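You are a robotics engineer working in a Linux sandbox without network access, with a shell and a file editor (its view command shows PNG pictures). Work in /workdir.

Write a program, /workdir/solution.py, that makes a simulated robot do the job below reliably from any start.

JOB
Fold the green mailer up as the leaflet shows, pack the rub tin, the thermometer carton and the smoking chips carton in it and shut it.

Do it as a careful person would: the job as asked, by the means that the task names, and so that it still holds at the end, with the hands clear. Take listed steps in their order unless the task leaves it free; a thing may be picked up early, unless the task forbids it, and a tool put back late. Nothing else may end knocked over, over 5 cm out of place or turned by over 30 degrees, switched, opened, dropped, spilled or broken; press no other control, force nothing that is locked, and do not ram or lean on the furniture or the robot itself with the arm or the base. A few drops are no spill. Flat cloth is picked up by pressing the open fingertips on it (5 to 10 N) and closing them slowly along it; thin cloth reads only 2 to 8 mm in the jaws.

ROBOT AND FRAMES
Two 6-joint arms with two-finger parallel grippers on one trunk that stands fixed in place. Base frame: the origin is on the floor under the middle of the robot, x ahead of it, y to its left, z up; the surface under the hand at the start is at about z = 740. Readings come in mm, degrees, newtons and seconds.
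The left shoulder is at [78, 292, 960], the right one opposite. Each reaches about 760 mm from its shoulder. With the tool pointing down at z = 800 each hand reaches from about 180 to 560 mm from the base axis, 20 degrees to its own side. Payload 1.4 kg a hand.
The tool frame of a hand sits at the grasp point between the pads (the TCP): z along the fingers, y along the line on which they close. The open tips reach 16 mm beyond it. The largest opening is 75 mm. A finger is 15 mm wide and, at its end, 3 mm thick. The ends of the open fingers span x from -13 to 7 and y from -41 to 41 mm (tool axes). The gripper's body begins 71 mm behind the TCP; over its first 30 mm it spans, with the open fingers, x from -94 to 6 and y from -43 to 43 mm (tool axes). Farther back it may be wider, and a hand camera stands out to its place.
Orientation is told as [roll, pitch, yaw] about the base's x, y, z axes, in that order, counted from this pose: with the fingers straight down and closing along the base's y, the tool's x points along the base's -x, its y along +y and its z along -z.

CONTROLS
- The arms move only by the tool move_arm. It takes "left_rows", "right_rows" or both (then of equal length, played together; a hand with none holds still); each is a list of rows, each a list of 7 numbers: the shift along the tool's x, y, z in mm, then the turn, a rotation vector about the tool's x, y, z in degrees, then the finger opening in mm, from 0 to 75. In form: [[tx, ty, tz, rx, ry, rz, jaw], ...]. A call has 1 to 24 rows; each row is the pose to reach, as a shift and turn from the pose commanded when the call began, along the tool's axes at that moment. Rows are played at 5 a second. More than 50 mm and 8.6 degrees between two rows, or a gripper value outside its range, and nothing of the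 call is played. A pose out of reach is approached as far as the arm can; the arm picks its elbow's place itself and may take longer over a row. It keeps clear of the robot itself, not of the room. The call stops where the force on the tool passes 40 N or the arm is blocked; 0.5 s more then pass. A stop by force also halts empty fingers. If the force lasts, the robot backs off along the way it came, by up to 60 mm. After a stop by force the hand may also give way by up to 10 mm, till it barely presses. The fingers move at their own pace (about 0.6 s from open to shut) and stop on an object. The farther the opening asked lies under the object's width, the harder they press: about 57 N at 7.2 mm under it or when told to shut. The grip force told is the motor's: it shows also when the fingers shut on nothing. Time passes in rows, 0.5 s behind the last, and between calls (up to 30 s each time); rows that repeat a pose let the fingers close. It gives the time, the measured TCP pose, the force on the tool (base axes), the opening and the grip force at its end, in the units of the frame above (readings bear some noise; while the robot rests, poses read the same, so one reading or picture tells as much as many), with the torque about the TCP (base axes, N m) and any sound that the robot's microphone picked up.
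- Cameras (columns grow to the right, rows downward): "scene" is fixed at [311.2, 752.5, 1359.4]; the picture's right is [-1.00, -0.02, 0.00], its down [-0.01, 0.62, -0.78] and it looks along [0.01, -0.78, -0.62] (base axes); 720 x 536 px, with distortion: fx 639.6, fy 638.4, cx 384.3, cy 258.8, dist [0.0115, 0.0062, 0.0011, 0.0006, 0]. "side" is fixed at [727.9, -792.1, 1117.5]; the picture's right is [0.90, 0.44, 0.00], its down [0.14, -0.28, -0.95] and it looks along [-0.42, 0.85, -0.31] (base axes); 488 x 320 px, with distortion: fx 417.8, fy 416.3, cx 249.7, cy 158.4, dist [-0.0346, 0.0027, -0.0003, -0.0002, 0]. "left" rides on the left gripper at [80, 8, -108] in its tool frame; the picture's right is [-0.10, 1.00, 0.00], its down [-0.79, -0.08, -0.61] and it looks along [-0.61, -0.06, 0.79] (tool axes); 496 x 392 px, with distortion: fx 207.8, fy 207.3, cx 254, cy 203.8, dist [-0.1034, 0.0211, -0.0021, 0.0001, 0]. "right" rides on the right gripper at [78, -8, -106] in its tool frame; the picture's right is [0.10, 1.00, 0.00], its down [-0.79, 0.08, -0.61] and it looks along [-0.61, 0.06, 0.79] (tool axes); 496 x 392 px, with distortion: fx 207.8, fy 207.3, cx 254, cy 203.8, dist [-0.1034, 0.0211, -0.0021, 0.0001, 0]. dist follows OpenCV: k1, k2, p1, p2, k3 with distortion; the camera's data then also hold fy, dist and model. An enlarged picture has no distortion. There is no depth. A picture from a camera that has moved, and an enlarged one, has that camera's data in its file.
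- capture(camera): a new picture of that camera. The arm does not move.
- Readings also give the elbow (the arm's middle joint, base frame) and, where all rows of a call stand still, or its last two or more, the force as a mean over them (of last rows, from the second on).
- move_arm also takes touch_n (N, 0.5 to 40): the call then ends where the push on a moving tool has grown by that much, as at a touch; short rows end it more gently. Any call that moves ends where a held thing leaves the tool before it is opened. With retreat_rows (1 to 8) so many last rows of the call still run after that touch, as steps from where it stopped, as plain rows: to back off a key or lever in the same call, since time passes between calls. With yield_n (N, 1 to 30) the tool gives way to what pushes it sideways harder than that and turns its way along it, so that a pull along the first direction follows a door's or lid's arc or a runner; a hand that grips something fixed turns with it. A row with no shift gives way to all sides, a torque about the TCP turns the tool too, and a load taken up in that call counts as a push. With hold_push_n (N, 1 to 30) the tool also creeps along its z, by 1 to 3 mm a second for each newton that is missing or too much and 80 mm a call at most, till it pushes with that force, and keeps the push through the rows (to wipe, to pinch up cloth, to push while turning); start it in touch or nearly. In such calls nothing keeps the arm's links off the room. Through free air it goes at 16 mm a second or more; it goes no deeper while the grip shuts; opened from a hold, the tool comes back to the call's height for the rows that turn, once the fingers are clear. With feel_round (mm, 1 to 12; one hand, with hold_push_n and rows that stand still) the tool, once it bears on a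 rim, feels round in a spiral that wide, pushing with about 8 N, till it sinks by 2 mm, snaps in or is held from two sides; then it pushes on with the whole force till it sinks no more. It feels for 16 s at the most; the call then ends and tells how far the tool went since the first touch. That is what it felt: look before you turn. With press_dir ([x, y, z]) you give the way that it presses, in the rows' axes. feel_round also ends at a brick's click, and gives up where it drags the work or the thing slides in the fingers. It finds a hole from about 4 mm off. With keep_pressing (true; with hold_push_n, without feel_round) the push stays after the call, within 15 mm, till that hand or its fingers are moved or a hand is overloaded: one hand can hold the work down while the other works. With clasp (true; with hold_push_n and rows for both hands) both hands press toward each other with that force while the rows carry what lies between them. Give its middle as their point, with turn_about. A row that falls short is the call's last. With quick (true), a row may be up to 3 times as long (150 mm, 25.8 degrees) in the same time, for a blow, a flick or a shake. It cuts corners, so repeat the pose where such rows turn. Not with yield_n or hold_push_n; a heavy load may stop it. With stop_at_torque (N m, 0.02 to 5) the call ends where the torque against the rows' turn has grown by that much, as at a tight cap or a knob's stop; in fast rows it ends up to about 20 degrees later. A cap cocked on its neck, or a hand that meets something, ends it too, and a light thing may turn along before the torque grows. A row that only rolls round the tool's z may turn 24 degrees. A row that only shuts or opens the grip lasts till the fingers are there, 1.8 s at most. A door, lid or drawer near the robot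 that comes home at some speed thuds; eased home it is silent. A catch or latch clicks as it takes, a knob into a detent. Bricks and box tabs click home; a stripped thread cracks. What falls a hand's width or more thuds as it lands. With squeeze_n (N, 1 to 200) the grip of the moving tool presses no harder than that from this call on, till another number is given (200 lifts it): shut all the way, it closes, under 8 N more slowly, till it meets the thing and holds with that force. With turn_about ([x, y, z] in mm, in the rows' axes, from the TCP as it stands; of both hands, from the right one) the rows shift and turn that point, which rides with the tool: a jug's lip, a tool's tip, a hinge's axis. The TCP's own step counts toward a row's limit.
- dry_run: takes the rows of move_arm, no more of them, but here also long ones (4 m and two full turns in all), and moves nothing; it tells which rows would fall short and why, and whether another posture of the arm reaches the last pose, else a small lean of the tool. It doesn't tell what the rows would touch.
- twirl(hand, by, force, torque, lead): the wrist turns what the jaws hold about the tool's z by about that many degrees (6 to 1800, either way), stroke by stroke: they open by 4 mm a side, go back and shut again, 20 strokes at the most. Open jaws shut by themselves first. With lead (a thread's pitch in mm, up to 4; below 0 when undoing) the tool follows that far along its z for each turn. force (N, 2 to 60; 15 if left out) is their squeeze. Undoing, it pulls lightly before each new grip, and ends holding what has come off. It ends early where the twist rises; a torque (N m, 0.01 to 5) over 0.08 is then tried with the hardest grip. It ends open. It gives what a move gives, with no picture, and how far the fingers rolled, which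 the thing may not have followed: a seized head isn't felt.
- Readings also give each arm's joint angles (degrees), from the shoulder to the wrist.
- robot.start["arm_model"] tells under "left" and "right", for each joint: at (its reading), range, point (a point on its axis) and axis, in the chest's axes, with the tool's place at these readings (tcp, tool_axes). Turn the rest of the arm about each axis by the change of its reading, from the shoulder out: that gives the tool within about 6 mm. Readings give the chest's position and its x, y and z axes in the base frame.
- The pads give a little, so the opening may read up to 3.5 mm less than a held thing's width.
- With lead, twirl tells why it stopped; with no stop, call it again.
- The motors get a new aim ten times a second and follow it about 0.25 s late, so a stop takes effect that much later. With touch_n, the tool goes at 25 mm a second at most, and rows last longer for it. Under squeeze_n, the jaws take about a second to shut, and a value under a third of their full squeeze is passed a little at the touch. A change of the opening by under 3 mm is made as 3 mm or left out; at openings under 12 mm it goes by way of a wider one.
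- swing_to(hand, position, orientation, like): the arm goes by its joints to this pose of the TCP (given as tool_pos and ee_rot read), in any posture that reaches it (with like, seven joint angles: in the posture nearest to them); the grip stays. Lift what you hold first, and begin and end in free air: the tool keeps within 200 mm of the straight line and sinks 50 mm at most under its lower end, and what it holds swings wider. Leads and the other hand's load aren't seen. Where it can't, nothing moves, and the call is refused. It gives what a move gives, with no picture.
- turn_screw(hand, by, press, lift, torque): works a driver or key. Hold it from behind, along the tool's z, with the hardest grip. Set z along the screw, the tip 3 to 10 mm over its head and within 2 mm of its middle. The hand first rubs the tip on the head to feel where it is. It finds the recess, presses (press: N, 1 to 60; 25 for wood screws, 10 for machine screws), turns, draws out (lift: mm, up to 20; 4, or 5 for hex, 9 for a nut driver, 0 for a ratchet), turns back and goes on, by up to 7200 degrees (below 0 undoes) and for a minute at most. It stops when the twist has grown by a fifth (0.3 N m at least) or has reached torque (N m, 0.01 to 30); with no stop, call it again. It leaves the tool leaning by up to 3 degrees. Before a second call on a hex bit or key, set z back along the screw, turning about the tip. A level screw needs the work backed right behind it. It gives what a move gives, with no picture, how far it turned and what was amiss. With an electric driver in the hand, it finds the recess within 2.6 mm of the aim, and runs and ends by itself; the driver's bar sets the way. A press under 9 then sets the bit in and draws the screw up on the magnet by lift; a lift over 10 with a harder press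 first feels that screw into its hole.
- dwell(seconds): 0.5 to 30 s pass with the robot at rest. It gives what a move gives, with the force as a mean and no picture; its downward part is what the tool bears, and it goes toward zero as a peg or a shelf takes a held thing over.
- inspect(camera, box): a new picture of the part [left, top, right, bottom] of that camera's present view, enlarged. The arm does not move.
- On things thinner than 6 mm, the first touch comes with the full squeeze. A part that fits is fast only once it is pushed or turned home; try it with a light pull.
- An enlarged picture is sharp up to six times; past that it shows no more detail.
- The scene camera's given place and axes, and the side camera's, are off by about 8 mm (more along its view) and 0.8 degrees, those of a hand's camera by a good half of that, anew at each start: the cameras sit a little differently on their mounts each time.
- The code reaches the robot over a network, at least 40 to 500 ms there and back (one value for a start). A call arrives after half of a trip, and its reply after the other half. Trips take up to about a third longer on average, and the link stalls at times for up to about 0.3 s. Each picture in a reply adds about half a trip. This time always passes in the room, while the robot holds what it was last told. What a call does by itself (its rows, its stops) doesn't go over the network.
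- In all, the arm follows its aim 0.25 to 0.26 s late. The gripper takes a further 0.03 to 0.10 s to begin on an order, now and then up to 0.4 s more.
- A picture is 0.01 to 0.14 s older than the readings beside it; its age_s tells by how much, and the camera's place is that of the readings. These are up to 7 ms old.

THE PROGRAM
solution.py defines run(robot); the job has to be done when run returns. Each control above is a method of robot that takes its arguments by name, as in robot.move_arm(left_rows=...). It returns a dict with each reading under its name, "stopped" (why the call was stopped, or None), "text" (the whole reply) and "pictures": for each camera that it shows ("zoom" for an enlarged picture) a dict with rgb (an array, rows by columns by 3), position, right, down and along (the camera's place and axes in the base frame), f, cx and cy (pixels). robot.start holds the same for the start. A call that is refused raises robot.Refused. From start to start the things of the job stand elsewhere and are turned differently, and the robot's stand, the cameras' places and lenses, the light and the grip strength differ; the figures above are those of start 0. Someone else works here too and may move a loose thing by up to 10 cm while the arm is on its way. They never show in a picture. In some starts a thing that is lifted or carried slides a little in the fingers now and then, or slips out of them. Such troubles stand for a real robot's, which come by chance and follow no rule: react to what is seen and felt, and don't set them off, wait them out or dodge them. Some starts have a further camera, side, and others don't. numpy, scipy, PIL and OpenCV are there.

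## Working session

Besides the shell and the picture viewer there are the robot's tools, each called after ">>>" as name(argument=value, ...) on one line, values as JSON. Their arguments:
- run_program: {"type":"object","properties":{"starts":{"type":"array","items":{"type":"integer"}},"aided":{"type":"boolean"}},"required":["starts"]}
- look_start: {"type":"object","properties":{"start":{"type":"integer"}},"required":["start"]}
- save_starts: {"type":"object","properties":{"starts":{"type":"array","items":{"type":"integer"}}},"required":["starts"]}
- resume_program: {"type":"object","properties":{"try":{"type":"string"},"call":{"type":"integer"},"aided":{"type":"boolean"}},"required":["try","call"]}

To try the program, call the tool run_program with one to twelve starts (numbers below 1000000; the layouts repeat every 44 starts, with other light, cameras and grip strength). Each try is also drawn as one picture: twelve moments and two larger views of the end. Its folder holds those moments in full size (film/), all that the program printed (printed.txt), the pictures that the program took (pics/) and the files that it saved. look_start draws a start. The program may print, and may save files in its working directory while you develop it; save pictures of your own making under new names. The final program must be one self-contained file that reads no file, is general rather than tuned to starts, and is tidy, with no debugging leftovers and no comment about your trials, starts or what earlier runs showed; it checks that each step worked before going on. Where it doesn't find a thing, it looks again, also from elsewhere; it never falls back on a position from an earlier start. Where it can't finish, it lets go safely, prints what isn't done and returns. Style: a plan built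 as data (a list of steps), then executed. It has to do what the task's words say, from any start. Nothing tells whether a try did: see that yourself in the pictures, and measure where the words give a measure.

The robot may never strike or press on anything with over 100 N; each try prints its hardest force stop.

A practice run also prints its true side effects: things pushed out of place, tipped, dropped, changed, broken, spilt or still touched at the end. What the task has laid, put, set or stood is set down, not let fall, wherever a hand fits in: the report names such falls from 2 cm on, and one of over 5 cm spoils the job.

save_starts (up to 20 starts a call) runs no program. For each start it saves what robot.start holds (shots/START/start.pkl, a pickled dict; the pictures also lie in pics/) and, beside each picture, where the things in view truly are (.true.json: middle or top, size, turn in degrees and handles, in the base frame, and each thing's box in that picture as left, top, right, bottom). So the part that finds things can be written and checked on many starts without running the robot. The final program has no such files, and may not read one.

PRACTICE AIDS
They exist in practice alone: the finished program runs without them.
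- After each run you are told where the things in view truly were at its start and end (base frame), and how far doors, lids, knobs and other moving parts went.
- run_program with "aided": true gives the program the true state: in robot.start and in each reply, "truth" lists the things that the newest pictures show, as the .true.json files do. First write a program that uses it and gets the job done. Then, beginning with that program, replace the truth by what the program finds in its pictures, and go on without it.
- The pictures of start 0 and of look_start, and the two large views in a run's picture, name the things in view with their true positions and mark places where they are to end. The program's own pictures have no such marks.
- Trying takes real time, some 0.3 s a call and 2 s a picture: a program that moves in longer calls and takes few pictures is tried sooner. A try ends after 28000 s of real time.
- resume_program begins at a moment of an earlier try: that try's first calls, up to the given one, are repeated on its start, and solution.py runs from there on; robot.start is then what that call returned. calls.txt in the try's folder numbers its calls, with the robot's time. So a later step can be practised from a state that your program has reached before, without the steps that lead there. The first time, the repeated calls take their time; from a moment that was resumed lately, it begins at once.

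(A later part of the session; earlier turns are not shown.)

```bash
cd /workdir && cat exp/rig.py
```

```text
DIG=0
LOG=open('log.txt','a')
def log(*a): print(*a,file=LOG,flush=True)
TIP=np.array([0.5,0,16.]); PT=np.array([6.5,0,16.])
def cs(a): return np.cos(np.radians(a)),np.sin(np.radians(a))
def hand(p,az,tilt,xaz,pt=TIP):
    R=rot([-np.sin(np.radians(az)),np.cos(np.radians(az)),0],-tilt)@rot('z',xaz)@R0
    return pose(np.array(p,float)-R@np.array(pt,float),R)
def lean(p,ax,ay,xaz,pt=PT,last='x'):
    """fingers lean by ax toward +X and by ay toward +Y; the turn about the axis `last` is made last."""
    a,b=rot('x',ay),rot('y',-ax); R=(a@b if last=='x' else b@a)@rot('z',xaz)@R0
    return pose(np.array(p,float)-R@np.array(pt,float),R)
def shifted(T,d): return pose(T[:3,3]+d,T[:3,:3])
def steps(A,T,step,turn): return max(1,int(np.ceil(max(np.linalg.norm(A[:3,3]-T[:3,3])/step,np.linalg.norm(rv(A[:3,:3].T@T[:3,:3]))/turn))))
class Way:
    def __init__(s,T,F=None,pt=TIP,jaw=None,M=0): s.T,s.F,s.pt,s.jaw,s.M=T,F,pt,jaw,M
def things(r):
    th=r.get('truth',[]); th=th['things'] if isinstance(th,dict) else th
    return {t['name']:t for t in th}
def short(n): return ''.join(w[0] for w in n.split()[2:])
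class Rig:
    def __init__(s,robot,state):
        s.r=robot; s.last=robot.start; s.dp={h:np.zeros(3) for h in SG}; s.A={}; s.TA={}; s.goal={}; s.k=0
        s.__dict__.update({k:(dict((h,np.array(x) if np.ndim(x) else x) for h,x in v.items()) if isinstance(v,dict) else np.array(v)) for k,v in state.items()})
        s.B[2,3]=740; s.bias={h:np.zeros(3) for h in SG}
    def save(s,name):
        st={k:({h:np.array(x).tolist() for h,x in v.items()} if isinstance(v,dict) else v.tolist()) for k,v in s.__dict__.items() if k in('off','X','B','cmd','jaw','dp','A','TA')}
        open(name+'.state','w').write('STATE='+repr(st)+'\n'); log('SAVED',name,'t',s.last.get('time'))
    def true(s,h): return shifted(fk(h,joints(s.last,h)+s.off[h]),s.dp[h])
    def now(s,h): return np.linalg.inv(s.B)@s.true(h)
    def here(s,h,pt=TIP): return (s.now(h)@np.r_[pt,1])[:3]
    def aim(s,h,w):
        T=shifted(s.B@shifted(w.T,s.bias[h]),-s.dp[h]); q=ik(h,T)
        if q is None: raise RuntimeError(f'{h} out of reach {T[:3,3]}')
        if w.F is not None:
            P=T[:3,3]+T[:3,:3]@w.pt; F=s.B[:3,:3]@np.array(w.F,float)
            q=q+np.degrees(np.array([np.cross(a,P-p)@F/1000+a[2]*w.M for p,a in fk(h,q,True)[1]])/[75,75,75,12,10,9])
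        q=q-s.off[h]
        if (q<LIM[:,0]+1).any() or (q>LIM[:,1]-1).any(): raise RuntimeError(f'{h} limit {T[:3,3]} {q}')
        return fk(h,q)
    def to(s,left=None,right=None,step=35,turn=7.5,jaw=None,hold=0,**kw):
        paths={}; s.goal=getattr(s,'goal',{})
        for h,ws in (('left',left),('right',right)):
            if ws is None: continue
            A=s.cmd[h]; j=s.jaw[h] if jaw is None else jaw; out=[]
            for w in (ws if isinstance(ws,list) else [ws]):
                w=w if isinstance(w,Way) else Way(w); T=s.aim(h,w); j1=j if w.jaw is None else w.jaw; s.goal[h]=w.T
                k=max(1,int(np.ceil(max(np.linalg.norm(A[:3,3]-T[:3,3])/step,np.linalg.norm(rv(A[:3,:3].T@T[:3,:3]))/turn))))
                out+=[(interp(A,T,(i+1)/k),j+(j1-j)*(i+1)/k) for i in range(k)]; A,j=T,j1
            paths[h]=out
        n=max(map(len,paths.values()))+hold
        for p in paths.values(): p+=[p[-1]]*(n-len(p))
        while paths:
            a={}
            for h,p in paths.items():
                inv=np.linalg.inv(s.cmd[h]); a[h+'_rows']=[[*map(float,(inv@T)[:3,3]),*map(float,rv((inv@T)[:3,:3])),float(j)] for T,j in p[:24]]
            s.last=s.r.move_arm(**a,**kw); cut=s.last['stopped'] or ' '.join(l for l in s.last['text'].split('\n') if 'out of reach' in l)
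            for l in s.last['text'].split('\n'):
                if any(t in l for t in('click','thud','sound','heard')): log('   >>',l[:150]); s.clicks=getattr(s,'clicks',0)+('click' in l)
            for h,p in paths.items(): s.cmd[h],s.jaw[h]=p[:24][-1]
            if not cut: paths={h:p[24:] for h,p in paths.items() if p[24:]}; continue
            log('STOP',cut[:170]); old=dict(s.cmd); s.cmd={h:read_pose(s.last,h) for h in SG}
            if 'left the tool' not in cut: open('stops.txt','a').write(s.last['text']+'\n\n'); raise RuntimeError(cut)
            n=len(next(iter(paths.values()))); i=min(n-1,int(cut.split('row ')[1].split()[0]))
            paths={h:paths[h][i:] if h in paths else [(old[h],s.jaw[h])]*(n-i) for h in SG}
            k=max(steps(s.cmd[h],p[0][0],15,7) for h,p in paths.items())
            paths={h:[(interp(s.cmd[h],p[0][0],j/k),p[0][1]) for j in range(1,k)]+p for h,p in paths.items()}
        return s.last
    def settle(s,h):
        M=read_pose(s.last,h); E=np.linalg.inv(s.cmd[h])@M; log('  settle',h,E[:3,3],rv(E[:3,:3]))
        if np.linalg.norm(E[:3,3])>4 or np.linalg.norm(rv(E[:3,:3]))>1.5: s.cmd[h]=M
    def exact(s,h,T,pt=TIP,tol=1.,axes=(1,1,1),jaw=None):
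        s.bias[h]=np.zeros(3)
        for k in range(4):
            s.to(**{h:T},hold=2,jaw=jaw); e=(s.here(h,pt)-(T@np.r_[pt,1])[:3])*axes
            if np.linalg.norm(e)<tol: break
            if k<3: s.bias[h]=np.clip(s.bias[h]-e*(1 if k==0 else .7),[-12,-12,-5],12)
        log('  exact',k,e,s.bias[h]); s.bias[h]=np.zeros(3)
    def rel(s,h,pt=TIP):
        p=s.here(h,pt); F=np.array(s.last.get(h+'_mean force',s.last[h+'_wrist_force']))@s.B[:3,:3]; G=getattr(s,'goal',{}).get(h,s.now(h))
        i=lambda v:','.join(str(int(round(x))) for x in v); return f"{h[0]} {i(p)} e {i(p-(G@np.r_[pt,1])[:3])} F {i(F)} w{s.last[h+'_width']:.0f}"
    def truth(s,r):
        o=''
        for n,t in things(r).items():
            if n=='green mailer': o=f"M{[int(v) for v in t['centre']]} y{t['yaw']:.0f} t{t['tilt']}"+o
            elif 'now' in t:
                s.TA[short(n)]=t['now']
                if abs(t['now'])>1.5: o+=f" {short(n)}={t['now']:.{DIG}f}"
        return o
    def pic(s,*a,**k): pass
    def ang(s,cam='scene'): return s.truth(s.r.capture(camera=cam))
    def look(s,*cams,pt=TIP,slack=(6,2),**free):
        vs=[]; tr=[]
        for c in cams:
            r=s.r.capture(camera=c); p=r['pictures'][c]; s.last=r if 'left_joint angles' in r else s.last; tr.append(s.truth(r))
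            vs.append(View(p,s.true(c)@s.X[c],(s.true(c)@np.r_[pt,1])[:3]) if c in SG else View(p,camT(p),s.B[:3,3],(10,1)))
        f=fit_model(vs,s.B,s.A,free,slack,(20,12,6,3,1.5,.8))
        log('  look',cams,f['n'],f['of'],'dB',f['B'][:2,3]-s.B[:2,3],round(rv(s.B[:3,:3].T@f['B'][:3,:3])[2],1),' '.join(f"{n}={f['ang'][n]:.0f}~{f['sd'][n]:.0f}" for n in free),*[(D@np.r_[v.pivot,1])[:3]-v.pivot for D,v in zip(f['D'],vs)],'|',max(tr,key=len))
        if f['n']>80:
            s.B,s.A=f['B'],f['ang']
            for c,D,v in zip(cams,f['D'],vs):
                if c in SG: s.dp[c]=s.dp[c]+(D@np.r_[v.pivot,1])[:3]-v.pivot
        return f
def press(b,h,H,P=24,jaw=0,top=60,z=5,pt=PT):
    b.to(**{h:H(top)},jaw=jaw); b.to(**{h:H(z+4)},hold=1); b.to(**{h:Way(H(z),[0,0,-4],pt)},step=4); b.to(**{h:Way(H(z),[0,0,-P],pt)},step=10,hold=1); log('  press',b.rel(h,pt))
def lift(b,h,up=50,d=(0,0)):
    T=b.goal.get(h,b.now(h)); b.to(**{h:shifted(T,[0,0,8])},step=12); b.to(**{h:shifted(T,[*d,up])})
def pinch(b,h,E,az,xaz,upto,gap=3.,P=24,S=7,**free):
    u=np.r_[cs(az),0]; sg=np.sign(np.r_[cs(xaz+90),0]@u)
    OU=np.array([.5,37.5*sg,16]); IN=np.array([.5,-39*sg,16]); p=np.r_[E,0]+gap*u
    O=lambda z: hand([p[0],p[1],z],az,-4,xaz,OU)
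    q=p-76.3*u
    I=lambda t,f,pt=IN: Way(hand([q[0],q[1],5.5],az,t,xaz,IN),[0,0,-f],pt)
    b.to(**{h:O(45)},jaw=75)
    for k in range(4):
        b.to(**{h:O(14)},hold=3,jaw=75); b.look(h,pt=OU,slack=(15,4),**free)
        b.exact(h,O(8),OU,axes=(1,1,0))
        b.to(**{h:[I(-3.5,0,TIP),I(-3.5,4,TIP)]},hold=1,step=4); b.to(**{h:I(-3,12,TIP)},hold=1,step=6); t0=np.degrees(np.arcsin(b.now(h)[:3,2]@u)); log('  down',b.rel(h,IN),b.here(h,OU),t0); t0=t0-.5-.7*k
        b.to(**{h:I(t0,P)},hold=1,step=10)
        b.to(**{h:I(t0,P)},hold=1,jaw=45,squeeze_n=S); log('  shut',b.rel(h,IN))
        if b.last[h+'_width']>66: break
        b.to(**{h:I(t0,0)},step=10)
    b.to(**{h:[I(t,P) for t in np.arange(3,upto+1,3)]},hold=1,turn=4); log('  pinch',b.rel(h,IN),b.ang(h))
    b.to(**{h:I(upto,6)},jaw=75,hold=1)
def W(a,r=195,x=52):
    c,s=cs(a); az=np.interp(a,[13,90,170],[155,165,178]); tilt=np.interp(a,[13,90,130,170],[60,60,45,30]); xaz=np.interp(a,[13,70,130,170],[75,90,150,178])
    T=hand([0,0,0],az,tilt,xaz); k=T[:3,2]@[0,-s,c]; d=6+max(0,-k)/abs(T[0,2])*22
    return hand([x,51.5+r*c+d*s,max(7,1.5+r*s-d*c)],az,tilt,xaz)
def FW(a,ft=3.4,fr=None,out=0,x=20):
    c,s=cs(a); er=np.array([0,-c,s]); n=np.array([0,s,c]); k=np.clip((a-65)/15,0,1)
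    C=np.array([3,-3.8,11+6*k]); fr=np.interp(a,[15,60],[2.5,0]) if fr is None else fr
    return Way(lean(np.array([x,-51.5,1.5])+(71.5-8*k+out)*er-1.5*n,-28,np.interp(a,[10,90],[22,15]),180,C),ft*n-fr*er,C)
def hold(b,h,x=215,P=26):
    sg=SG[h]; press(b,h,lambda z: lean([-sg*x,0,z],33*sg,0,90-90*sg),P=P,jaw=66)
def support(R,n,jaw=0):
    d=n@R; return np.array([.5+6*np.tanh(3*d[0]),(3.3+jaw/2)*np.tanh(3*d[1]),17.5])
def mirror(w):
    M=np.diag([-1.,1,1]); N=np.diag([1.,-1,1])
    return Way(pose(M@w.T[:3,3],M@w.T[:3,:3]@N),None if w.F is None else M@np.array(w.F,float),N@w.pt,w.jaw)
def side(h,w):
    if isinstance(w,list): return [side(h,x) for x in w]
    w=w if isinstance(w,Way) else Way(w); return w if h=='right' else mirror(w)
def key(t,K): K=np.array(K,float); return [np.interp(t,K[:,0],K[:,i]) for i in range(1,K.shape[1])]
def poke(p,n,o,f=0,gap=0):
    R=hand([0,0,0],*o)[:3,:3]; pt=support(R,n); return Way(pose(p-gap*n-R@pt,R),f*n,pt)
def EAR(sy,a,f=2.5,gap=0,r=37,z=22,up=0):
    c,s=cs(a); e=np.array([c,-sy*s,0]); n=np.array([-s,-sy*c,0])
    o=key(a,[(0,120,32,18),(70,150,26,18),(140,180,24,18)] if sy<0 else [(0,183,63,100),(70,165,57,75),(140,150,60,60)])
    return poke(np.array([90,sy*53,z+up])+r*e-1.5*n,n,o,f,gap)
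def bear(b,h,sy,f=24,top=158):
    def polar(): p=b.here(h,PT); y=p[1]*sy-51.5; return p,np.hypot(y,p[2]-1.5),np.degrees(np.arctan2(p[2]-1.5,y))
    p,r,a=polar(); T=b.now(h)
    for F in np.arange(6,f+1,3):
        c,s=cs(min(top,a+4)); d=np.array([0,-sy*s*.7,c]); d/=np.linalg.norm(d)
        b.to(**{h:Way(shifted(T,np.array([p[0],sy*(51.5+r*c),1.5+r*s])-p),F*d,PT)},hold=1,step=8); a=polar()[2]; log('  bear',F,round(a),b.rel(h,PT),b.ang(h))
        if a>top: break
    b.to(**{h:b.now(h)},step=10)
ROLL=[(0,5,4,49,60,0,0),(1,16,12,49,58,0,0),(2,35,15,49,52,5,0),(3,60,15,48,42,12,0),(4,86,17,48,32,20,40),(5,90,52,48,24,26,72),(6,90,92,49,16,28,0),(7,90,120,51,7,28,0),(8,90,145,53,0,28,0),(9,90,165,55,-5,28,0),(10,90,180,57,-7,28,0)]
def strip_point(al,be,r):
    u=lambda a: np.array([cs(a)[0],0,cs(a)[1]]); e=u(al+be); n=u(al+be+90)
    return np.array([93.2,0,1.5])+71.1*u(al)+7*u(al+be/3)+r*e-1.5*n,e,n
def SW(t,f=1,y=0):
    al,be,r,tilt,ay,jaw=key(t,ROLL); p,e,n=strip_point(al,be,r); p[1]=y
    p=p-max(0,69.3-r)*np.tan(np.radians(max(0,90-tilt-al-be)))*n
    if t>5: X=94.7+np.interp(t,[5,6,7,10],[30,4,-2,-2]); jaw=min(72,(X-p[0])/cs(tilt)[0] if tilt>0 else (X-p[0])*cs(tilt)[0]-(72-p[2])*cs(tilt)[1])
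    R=lean([0,0,0],-tilt,ay,90,last='y')[:3,:3]; pt=np.array([np.interp(t,[1,4],[.5,5]),jaw/2+1.7+1.7*np.tanh(3*n@R[:,1]),17.5])
    F=np.interp(t,[3,5],[1.6,2.5])*n+np.interp(t,[2,3,5,6,8],[-1.5,0,0,1,0])*e if t<=6 else np.array([np.interp(t,[6,8],[-1,0]),0,-3.5])
    return Way(pose(p-R@pt,R),F*f,pt,jaw)
def under(b,h,o):
    U=lambda x,z: side(h,lean([x,0,z],-60,0,90,TIP,last='y')); T=b.goal[o]; c=np.array([-93.*SG[o]*1.,0,0])
    def tipped(a): R=rot('y',-a*SG[o]); return pose(c-R@c,R)@T
    b.to(**{o:[T,tipped(4.5),tipped(9)]},step=8); b.to(**{h:[U(275,90),U(265,12)]},jaw=0,hold=1,squeeze_n=40); log('tipped',b.ang(h)); b.pic(az=-90,el=8,at=(90,0,80),fov=450)
    b.to(**{h:U(220,9)},hold=1,step=15); b.to(**{o:[tipped(4.5),T,Way(T,[0,0,-14],(np.linalg.inv(T)@[-90*SG[o],b.at,0,1])[:3])]},step=8,hold=1)
def follow(b,h):
    T=b.true(h); T0,B0=b.ref; p,p0=[(X@np.r_[PT,1])[:3] for X in (T,T0)]; R=rot('z',1.15*rv(T[:3,:3]@T0[:3,:3].T)[2])
    b.B=pose(np.r_[(p+R@(B0[:3,3]-p0))[:2],740],R@B0[:3,:3])
def on(A,n,x,y,z=0):
    F=frames(A)[n]; return (F@[x,y,z,1])[:3],F[:3,2]
def go(b,h,w,**k): return b.to(**{h:side(h,w)},**k)
def clamp(b,h,P=18,x=50,z=48,tilt=30):
    def H(a,up=0,f=0):
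        p,_=on({'fw':a},'fw',x,-50-z,1.5); return Way(lean(p+[0,0,up],-tilt,90-a,180,TIP,'x'),[0,0,-f])
    a=b.A['fw']; go(b,h,H(a,60),jaw=40); go(b,h,H(a),hold=1); go(b,h,H(a),jaw=0,squeeze_n=25,hold=3); go(b,h,[H(88),H(88,0,P)],step=6,hold=1); b.A['fw']=88
def unclamp(b,h,up=60):
    T=b.goal.get(h,b.now(h)); b.to(**{h:T},step=8); b.to(**{h:T},jaw=30,hold=2); b.to(**{h:shifted(T,[0,0,up])})

def EA(sy,a,wall,f=2.3,gap=0,r=38,up=0):
    n='rbe' if sy>0 else 'rfe'; p,n=on({PANELS[n][0]:wall,n:a},n,90+r,sy*(51.5+np.interp(a,[0,60,140],[22,23,22] if sy>0 else [18,18,18])))
    w=poke(p+[0,0,up],n,key(a,[(0,178,58,100),(70,165,57,80),(170,130,56,48)] if sy>0 else [(0,120,32,18),(70,150,26,18),(170,200,20,18)]),f,gap)
    if sy>0: w.F=w.F-[0,0,f*np.interp(a,[30,90],[0,.5])]
    return w
def ear(b,h,sy,top=168):
    w=b.A['bw' if sy>0 else 'fw']; a0=min(0,b.A.get(h[0]+('be' if sy>0 else 'fe'),0)); W=lambda a: np.interp(a,[0,60],[w,max(w,88)])
    go(b,h,[hand([200,20,90],165,45,85),EA(1,a0,w,0,18,r=80,up=10)] if sy>0 else [hand([170,-50,100],150,25,30),EA(-1,a0,w,0,18,up=55)],jaw=0); go(b,h,EA(sy,a0,w,0,18),hold=1)
    for t0,t1 in ((a0,110),(110,top)) if sy>0 else ((a0,top),): go(b,h,[EA(sy,t,W(t),np.interp(t,[100,150],[2.3,3])) for t in np.linspace(t0,t1,int((t1-t0)/10)+1)],step=10,hold=1); log('ear',t1,b.rel(h),b.ang(h))
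    go(b,h,[EA(sy,t,W(t),0) for t in np.linspace(top,70,7)],step=15); go(b,h,hand([160,5,40],165,55,80) if sy>0 else EA(-1,62,w,0,3,up=70))
def earclamp(b,h,P=12,to=88):
    def H(a,up=0,f=0):
        p,_=on({'bw':a,'rbe':90},'rbe',90+24,51.5+26); T=lean(p+[0,-.5*up,up],0,a-45,90,TIP); return Way(T,[0,0,-f],(np.linalg.inv(T)@[90,45,0,1])[:3])
    a=b.A['bw']; go(b,h,H(a,75),jaw=40); go(b,h,H(a),hold=1); go(b,h,H(a),jaw=0,squeeze_n=30,hold=3); go(b,h,[H(to),H(to,0,P)],step=6,hold=1); b.A['bw']=to

def drag(b,h,goal,P=5,end=26):
    G=b.goal[h]; b.to(**{h:Way(G,[0,0,-P],PT)},hold=1,step=15); T=b.now(h); B0=b.B; D=np.linalg.inv(B0)@goal; p=(T@np.r_[PT,1])[:3]; v=(D@np.r_[p,1])[:3]-p; a=rv(D[:3,:3])[2]
    at=lambda c: shifted(pose(p-rot('z',c[2])@p,rot('z',c[2]))@G0,[c[0],c[1],0]); G0=shifted(G,(p-(G@np.r_[PT,1])[:3])*[1,1,0])
    want=np.r_[v[:2],a]; got=np.zeros(3); c=np.zeros(3); u=want/(np.linalg.norm(want*[1,1,.87])+1e-6); F=.3*(P+1)*np.r_[u[:2],0]+[0,0,-P]; M=.3*(P+2)*.05*.87*u[2]
    for i in range(6):
        e=want-got
        if np.linalg.norm(e[:2])<4 and abs(e[2])<2: break
        k=int(max(2,np.linalg.norm(e[:2])/12,abs(e[2])/3)); b.to(**{h:[Way(at(c+t*e),F,PT,M=M) for t in np.linspace(0,1,k+1)]},hold=2,step=15); c=c+e
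        N=b.now(h); got=np.r_[((N@np.r_[PT,1])[:3]-p)[:2],rv(N[:3,:3]@T[:3,:3].T)[2]]; log('  drag',got,'of',want,b.rel(h,PT))
    b.to(**{h:[Way(at(got),[0,0,-P],PT),Way(at(got),[0,0,-end],PT)]},hold=1,step=15)
    b.B=B0@shifted(pose(p-rot('z',got[2])@p,rot('z',got[2])),[got[0],got[1],0]); b.goal[h]=np.linalg.inv(b.B)@B0@at(got)
def place(x,y=0,yaw=-90): return pose([x,y,740],rot('z',yaw))

def wallclamp(b,h,P=18):
    def H(up=0,f=0): return Way(lean([90,-24,46+up],0,50-up*.2,90,TIP),[0,0,-f])
    go(b,h,H(70),jaw=45); go(b,h,H(),hold=1); go(b,h,H(),jaw=0,squeeze_n=15,hold=3); go(b,h,H(0,P),step=6,hold=1); b.at=-20
def TK(A,a,out=0,r=40,slant=55,flip=1,x=48):
    F=frames(dict(A,tf=a))['tf']; R=F[:3,:3]@rot('z',slant)@np.array([[0,0,-1.],[-flip,0,0],[0,flip,0]])
    return pose((F@[x,222.2+r,1.5,1])[:3]-R@(TIP+[0,0,out]),R)
def TP(A,a,f=0,gap=0,r=50):
    p,n=on(dict(A,tf=a),'tf',35,222.2+r); az=np.interp(a,[40,140],[172,135]); w=poke(p,n,(az,np.interp(a,[40,140],[50,55]),az),f,gap)
    w.F=w.F+f*np.interp(a,[60,110],[.6,0])*frames(dict(A,tf=a))['tf'][:3,1]*-1; return w
def tuck(b,h,top=138):
    A=dict(b.A); G=lambda a,out=0: TK(dict(A,l=A.get('l',0)+np.interp(a,[0,60],[0,-8])),a,out,slant=45)
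    go(b,h,G(0,70),jaw=40); go(b,h,G(0),hold=1); go(b,h,G(0),jaw=0,squeeze_n=25,hold=3); log('grasp',b.rel(h),b.ang('scene')); b.pic(az=0,at=(0,0,120))
    go(b,h,[G(a) for a in np.linspace(0,86,13)],hold=1); log('bent',b.rel(h),b.ang('scene')); b.pic(az=0,at=(0,0,120))
    go(b,h,[G(a) for a in np.linspace(86,44,6)]); go(b,h,G(44),jaw=40,hold=2); go(b,h,G(44,65)); b.A['tf']=42
    go(b,h,[Way(shifted(TP(A,42,0,22).T,[40,0,45]),jaw=0),TP(A,42,0,22)],hold=2); b.look('scene',l=6,tf=10); A=dict(b.A); a0=A['tf']; log('rest',b.ang('scene'))
    go(b,h,[TP(A,a,np.interp(a,[a0,90],[0,3.8])) for a in np.linspace(a0,top,12)],step=12,hold=1); log('pushed',b.rel(h),b.ang('scene')); b.pic(az=0,at=(0,0,120))
    go(b,h,[TP(A,a,np.interp(a,[70,top],[0,3])) for a in np.linspace(top,60,7)]+[shifted(TP(A,60).T,[110,0,20])],step=15); b.A['tf']=74; log('tuck',b.ang('scene'))
def WG(A,a,f=0,gap=0,r=43,out=0):
    p,n=on(dict(A,rlw=a),'rlw',82+r,168,1.5); L=frames(A)['l']; p=p-n*(4+gap)
    jaw=58 if a<100 else np.clip(-((p-(L@[0,168,0,1])[:3])@-L[:3,2])+np.interp(a,[100,130,170],[12,3,-1.5]),9,58)
    R=L[:3,:3]@rot('x',-90)@hand([0,0,0],np.interp(a,[0,100],[172,180]),78,np.interp(a,[0,100],[172,180]))[:3,:3]; pt=np.array([.5,(jaw/2+1.6)*-np.sign(R[1,1]),16])
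    return Way(pose(p+[out,0,out*.3]-R@pt,R),f*n,pt,jaw)
def wing(b,h,top=170):
    A=dict(b.A); a0=min(0,A.get(h[0]+'lw',0)); go(b,h,[WG(A,a0,0,-30,out=60),WG(A,a0,0,14,out=45),WG(A,a0,0,14)],hold=1,squeeze_n=15)
    for t0,t1 in ((a0,90),(90,130),(130,top)): go(b,h,[WG(A,t,np.interp(t,[110,140],[2.8,0])) for t in np.linspace(t0,t1,int((t1-t0)/10)+1)],step=10,hold=2); log('wing',b.rel(h),b.ang(h)); b.pic(az=-30,at=(0,0,100))
    go(b,h,[WG(A,t,0) for t in np.linspace(150,80,5)]+[WG(A,80,out=70)],step=15); b.A[h[0]+'lw']=90; log('wing',b.ang(h))
def FORK(A,phi,tau,lam,gap=0,f=1,r2=36):
    Fs=frames(dict(A,l=phi,tf=tau)); P2=(Fs['tf']@[0,222.2+r2,0,1])[:3]; R=lean([0,0,0],-20,lam,180)[:3,:3]; j=np.array([0,*cs(lam)]); L=Fs['l']
    C=(L@[0,223.7,0,1])[:3]; n=L[:3,2]; w=max((C-P2)@j+1.5,((C-P2)@n)/(j@n))+gap; sg=np.sign(j@R[:,1])
    pt=np.array([4,-sg*(w/2+.5),17]); return Way(pose(P2-R@pt,R),f*2.2*(n+[0,0,-.5]),pt,min(75,w))
def SHUT(A,phi,r1,f,lam):
    p,n=on(dict(A,l=phi),'l',0,222.2-r1); R=lean([0,0,0],-20,lam,180)[:3,:3]; pt=np.array([5,np.sign(R[1,1])*38.5,17.5]); return Way(pose(p-R@pt,R),f*n,pt,75)
def shut(b,h):
    A=dict(b.A); p0,t0=A.get('l',0),A['tf']; w=FORK(A,p0,t0-8,8,10,0); go(b,h,[Way(shifted(w.T,[110,-20,20]),jaw=w.jaw),Way(shifted(w.T,[0,0,20]),jaw=w.jaw),w],hold=1,squeeze_n=30)
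    K=[(0,p0,t0,8,10,0),(1,p0+4,104,8,6,1),(2,20,114,8,3,1),(3,35,117,8,0,1),(4,50,117,20,0,1),(5,64,114,32,0,1)]
    for t in range(5): go(b,h,[FORK(A,*key(x,K)) for x in np.linspace(t,t+1,4)[1:]],step=10,hold=1); log('fork',t+1,b.rel(h),b.ang(h)); b.pic(az=0,el=5,at=(0,0,100),fov=330)
    for phi,f in ((66,3),(78,4),(88,6),(90,12),(90,22),(90,0)): go(b,h,SHUT(A,phi,30,f,30),step=8,hold=1); log('shut',phi,f,b.rel(h),b.ang(h))
    b.pic(az=0,el=5,at=(0,0,100),fov=330); lift(b,h,90); log(b.ang(h))

def tips_px(p,X,g):
    out=[]
    for sy in (-1,1):
        u=project(p,X,[6,38.5*sy,16])[0]
        x0,y0=int(u[0])-25,int(u[1])-25
        w=cv2.resize(g[y0:y0+65,x0:x0+51],None,fx=4,fy=4,interpolation=cv2.INTER_CUBIC)
        thr=0.5*(np.percentile(w[-60:],10)+np.percentile(w[:60],50))
        lab,n=ndi.label(w<thr); ids,c=np.unique(lab[-1][lab[-1]>0],return_counts=True)
        m=lab==ids[c.argmax()]; ys,xs=np.nonzero(m); t=ys.min()
        out.append([x0+(xs[ys<t+6].mean()+.5)/4-.5,y0+t/4-.5])
    return np.array(out)
def fresh(robot):
    r=robot.start; return dict(B=np.eye(4),off={h:np.zeros(6) for h in SG},cmd={h:read_pose(r,h) for h in SG},jaw={h:75. for h in SG},X={h:np.linalg.inv(read_pose(r,h))@camT(r['pictures'][h]) for h in SG})
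def calibrate(s,B0):
    s.B=np.eye(4); views=[]; c=B0[:3,3]; gs={h:[] for h in SG}
    for k,(dx,dy,z,tilt,daz,dr) in enumerate([(20,130,170,15,0,0),(0,100,110,30,-45,-30),(10,90,100,25,45,40),(-10,120,70,10,0,0)]):
        a={}
        for h,sg in SG.items():
            p=np.array([c[0]+dx,c[1]+sg*dy,740+z]); az=np.degrees(np.arctan2(p[1]-300*sg,p[0]-60))
            for extra in range(0,40,3):
                T=hand(p,az+daz*sg*(1-extra/60),tilt+extra,az+dr*sg)
                if margin(h,T)>6: break
            a[h]=T
        s.to(**a,hold=3,step=45,turn=8,jaw=75)
        for h in SG:
            p=s.r.capture(camera=h)['pictures'][h]; q=joints(s.last,h)
            T,n,info=fit_cam(p,np.linalg.inv(B0)@fk(h,q+[0,-2,1,-2,0,0])@s.X[h]); gs[h].append(p['rgb'].astype(np.float32).max(2))
            if n>300: views.append((h,q,T))
    tp={h:tips_px(p,s.X[h],np.max(gs[h],0)) for h in SG}
    def res(x):
        B=B0@twist([x[0],x[1],0,0,0,x[2]]); R=[]
        for i,h in enumerate(SG):
            o=x[3+12*i:9+12*i]; m=x[9+12*i:15+12*i]; X=s.X[h]@twist(m)
            R+=[*((o-[0,-2,1,-2,0,0])/[.5,1,1.5,1.5,1,2]),*(m[:3]/4),*(m[3:]/.45)]
            R+=list(((project(p,X,[[6.3,-39.1,16],[6.3,39.1,16]])-tp[h])/.4).ravel())
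            for hh,q,T in views:
                if hh==h:
                    E=np.linalg.inv(fk(h,q+o))@B@T@np.linalg.inv(X); R+=[*(E[:3,3]/.9),*(rv(E[:3,:3])/.3)]
        return np.array(R)
    f=least_squares(res,np.zeros(27),loss='soft_l1'); x=f.x
    s.B=B0@twist([x[0],x[1],0,0,0,x[2]])
    for i,h in enumerate(SG): s.off[h]=x[3+12*i:9+12*i]; s.X[h]=s.X[h]@twist(x[9+12*i:15+12*i])
    log('cal',len(views),x,'rms',round(np.std(f.fun),2),round(np.abs(f.fun).max(),1))
def truthB(r):
    m=things(r)['green mailer']; return pose([*m['centre'][:2],740],rot('z',m['yaw']))
```

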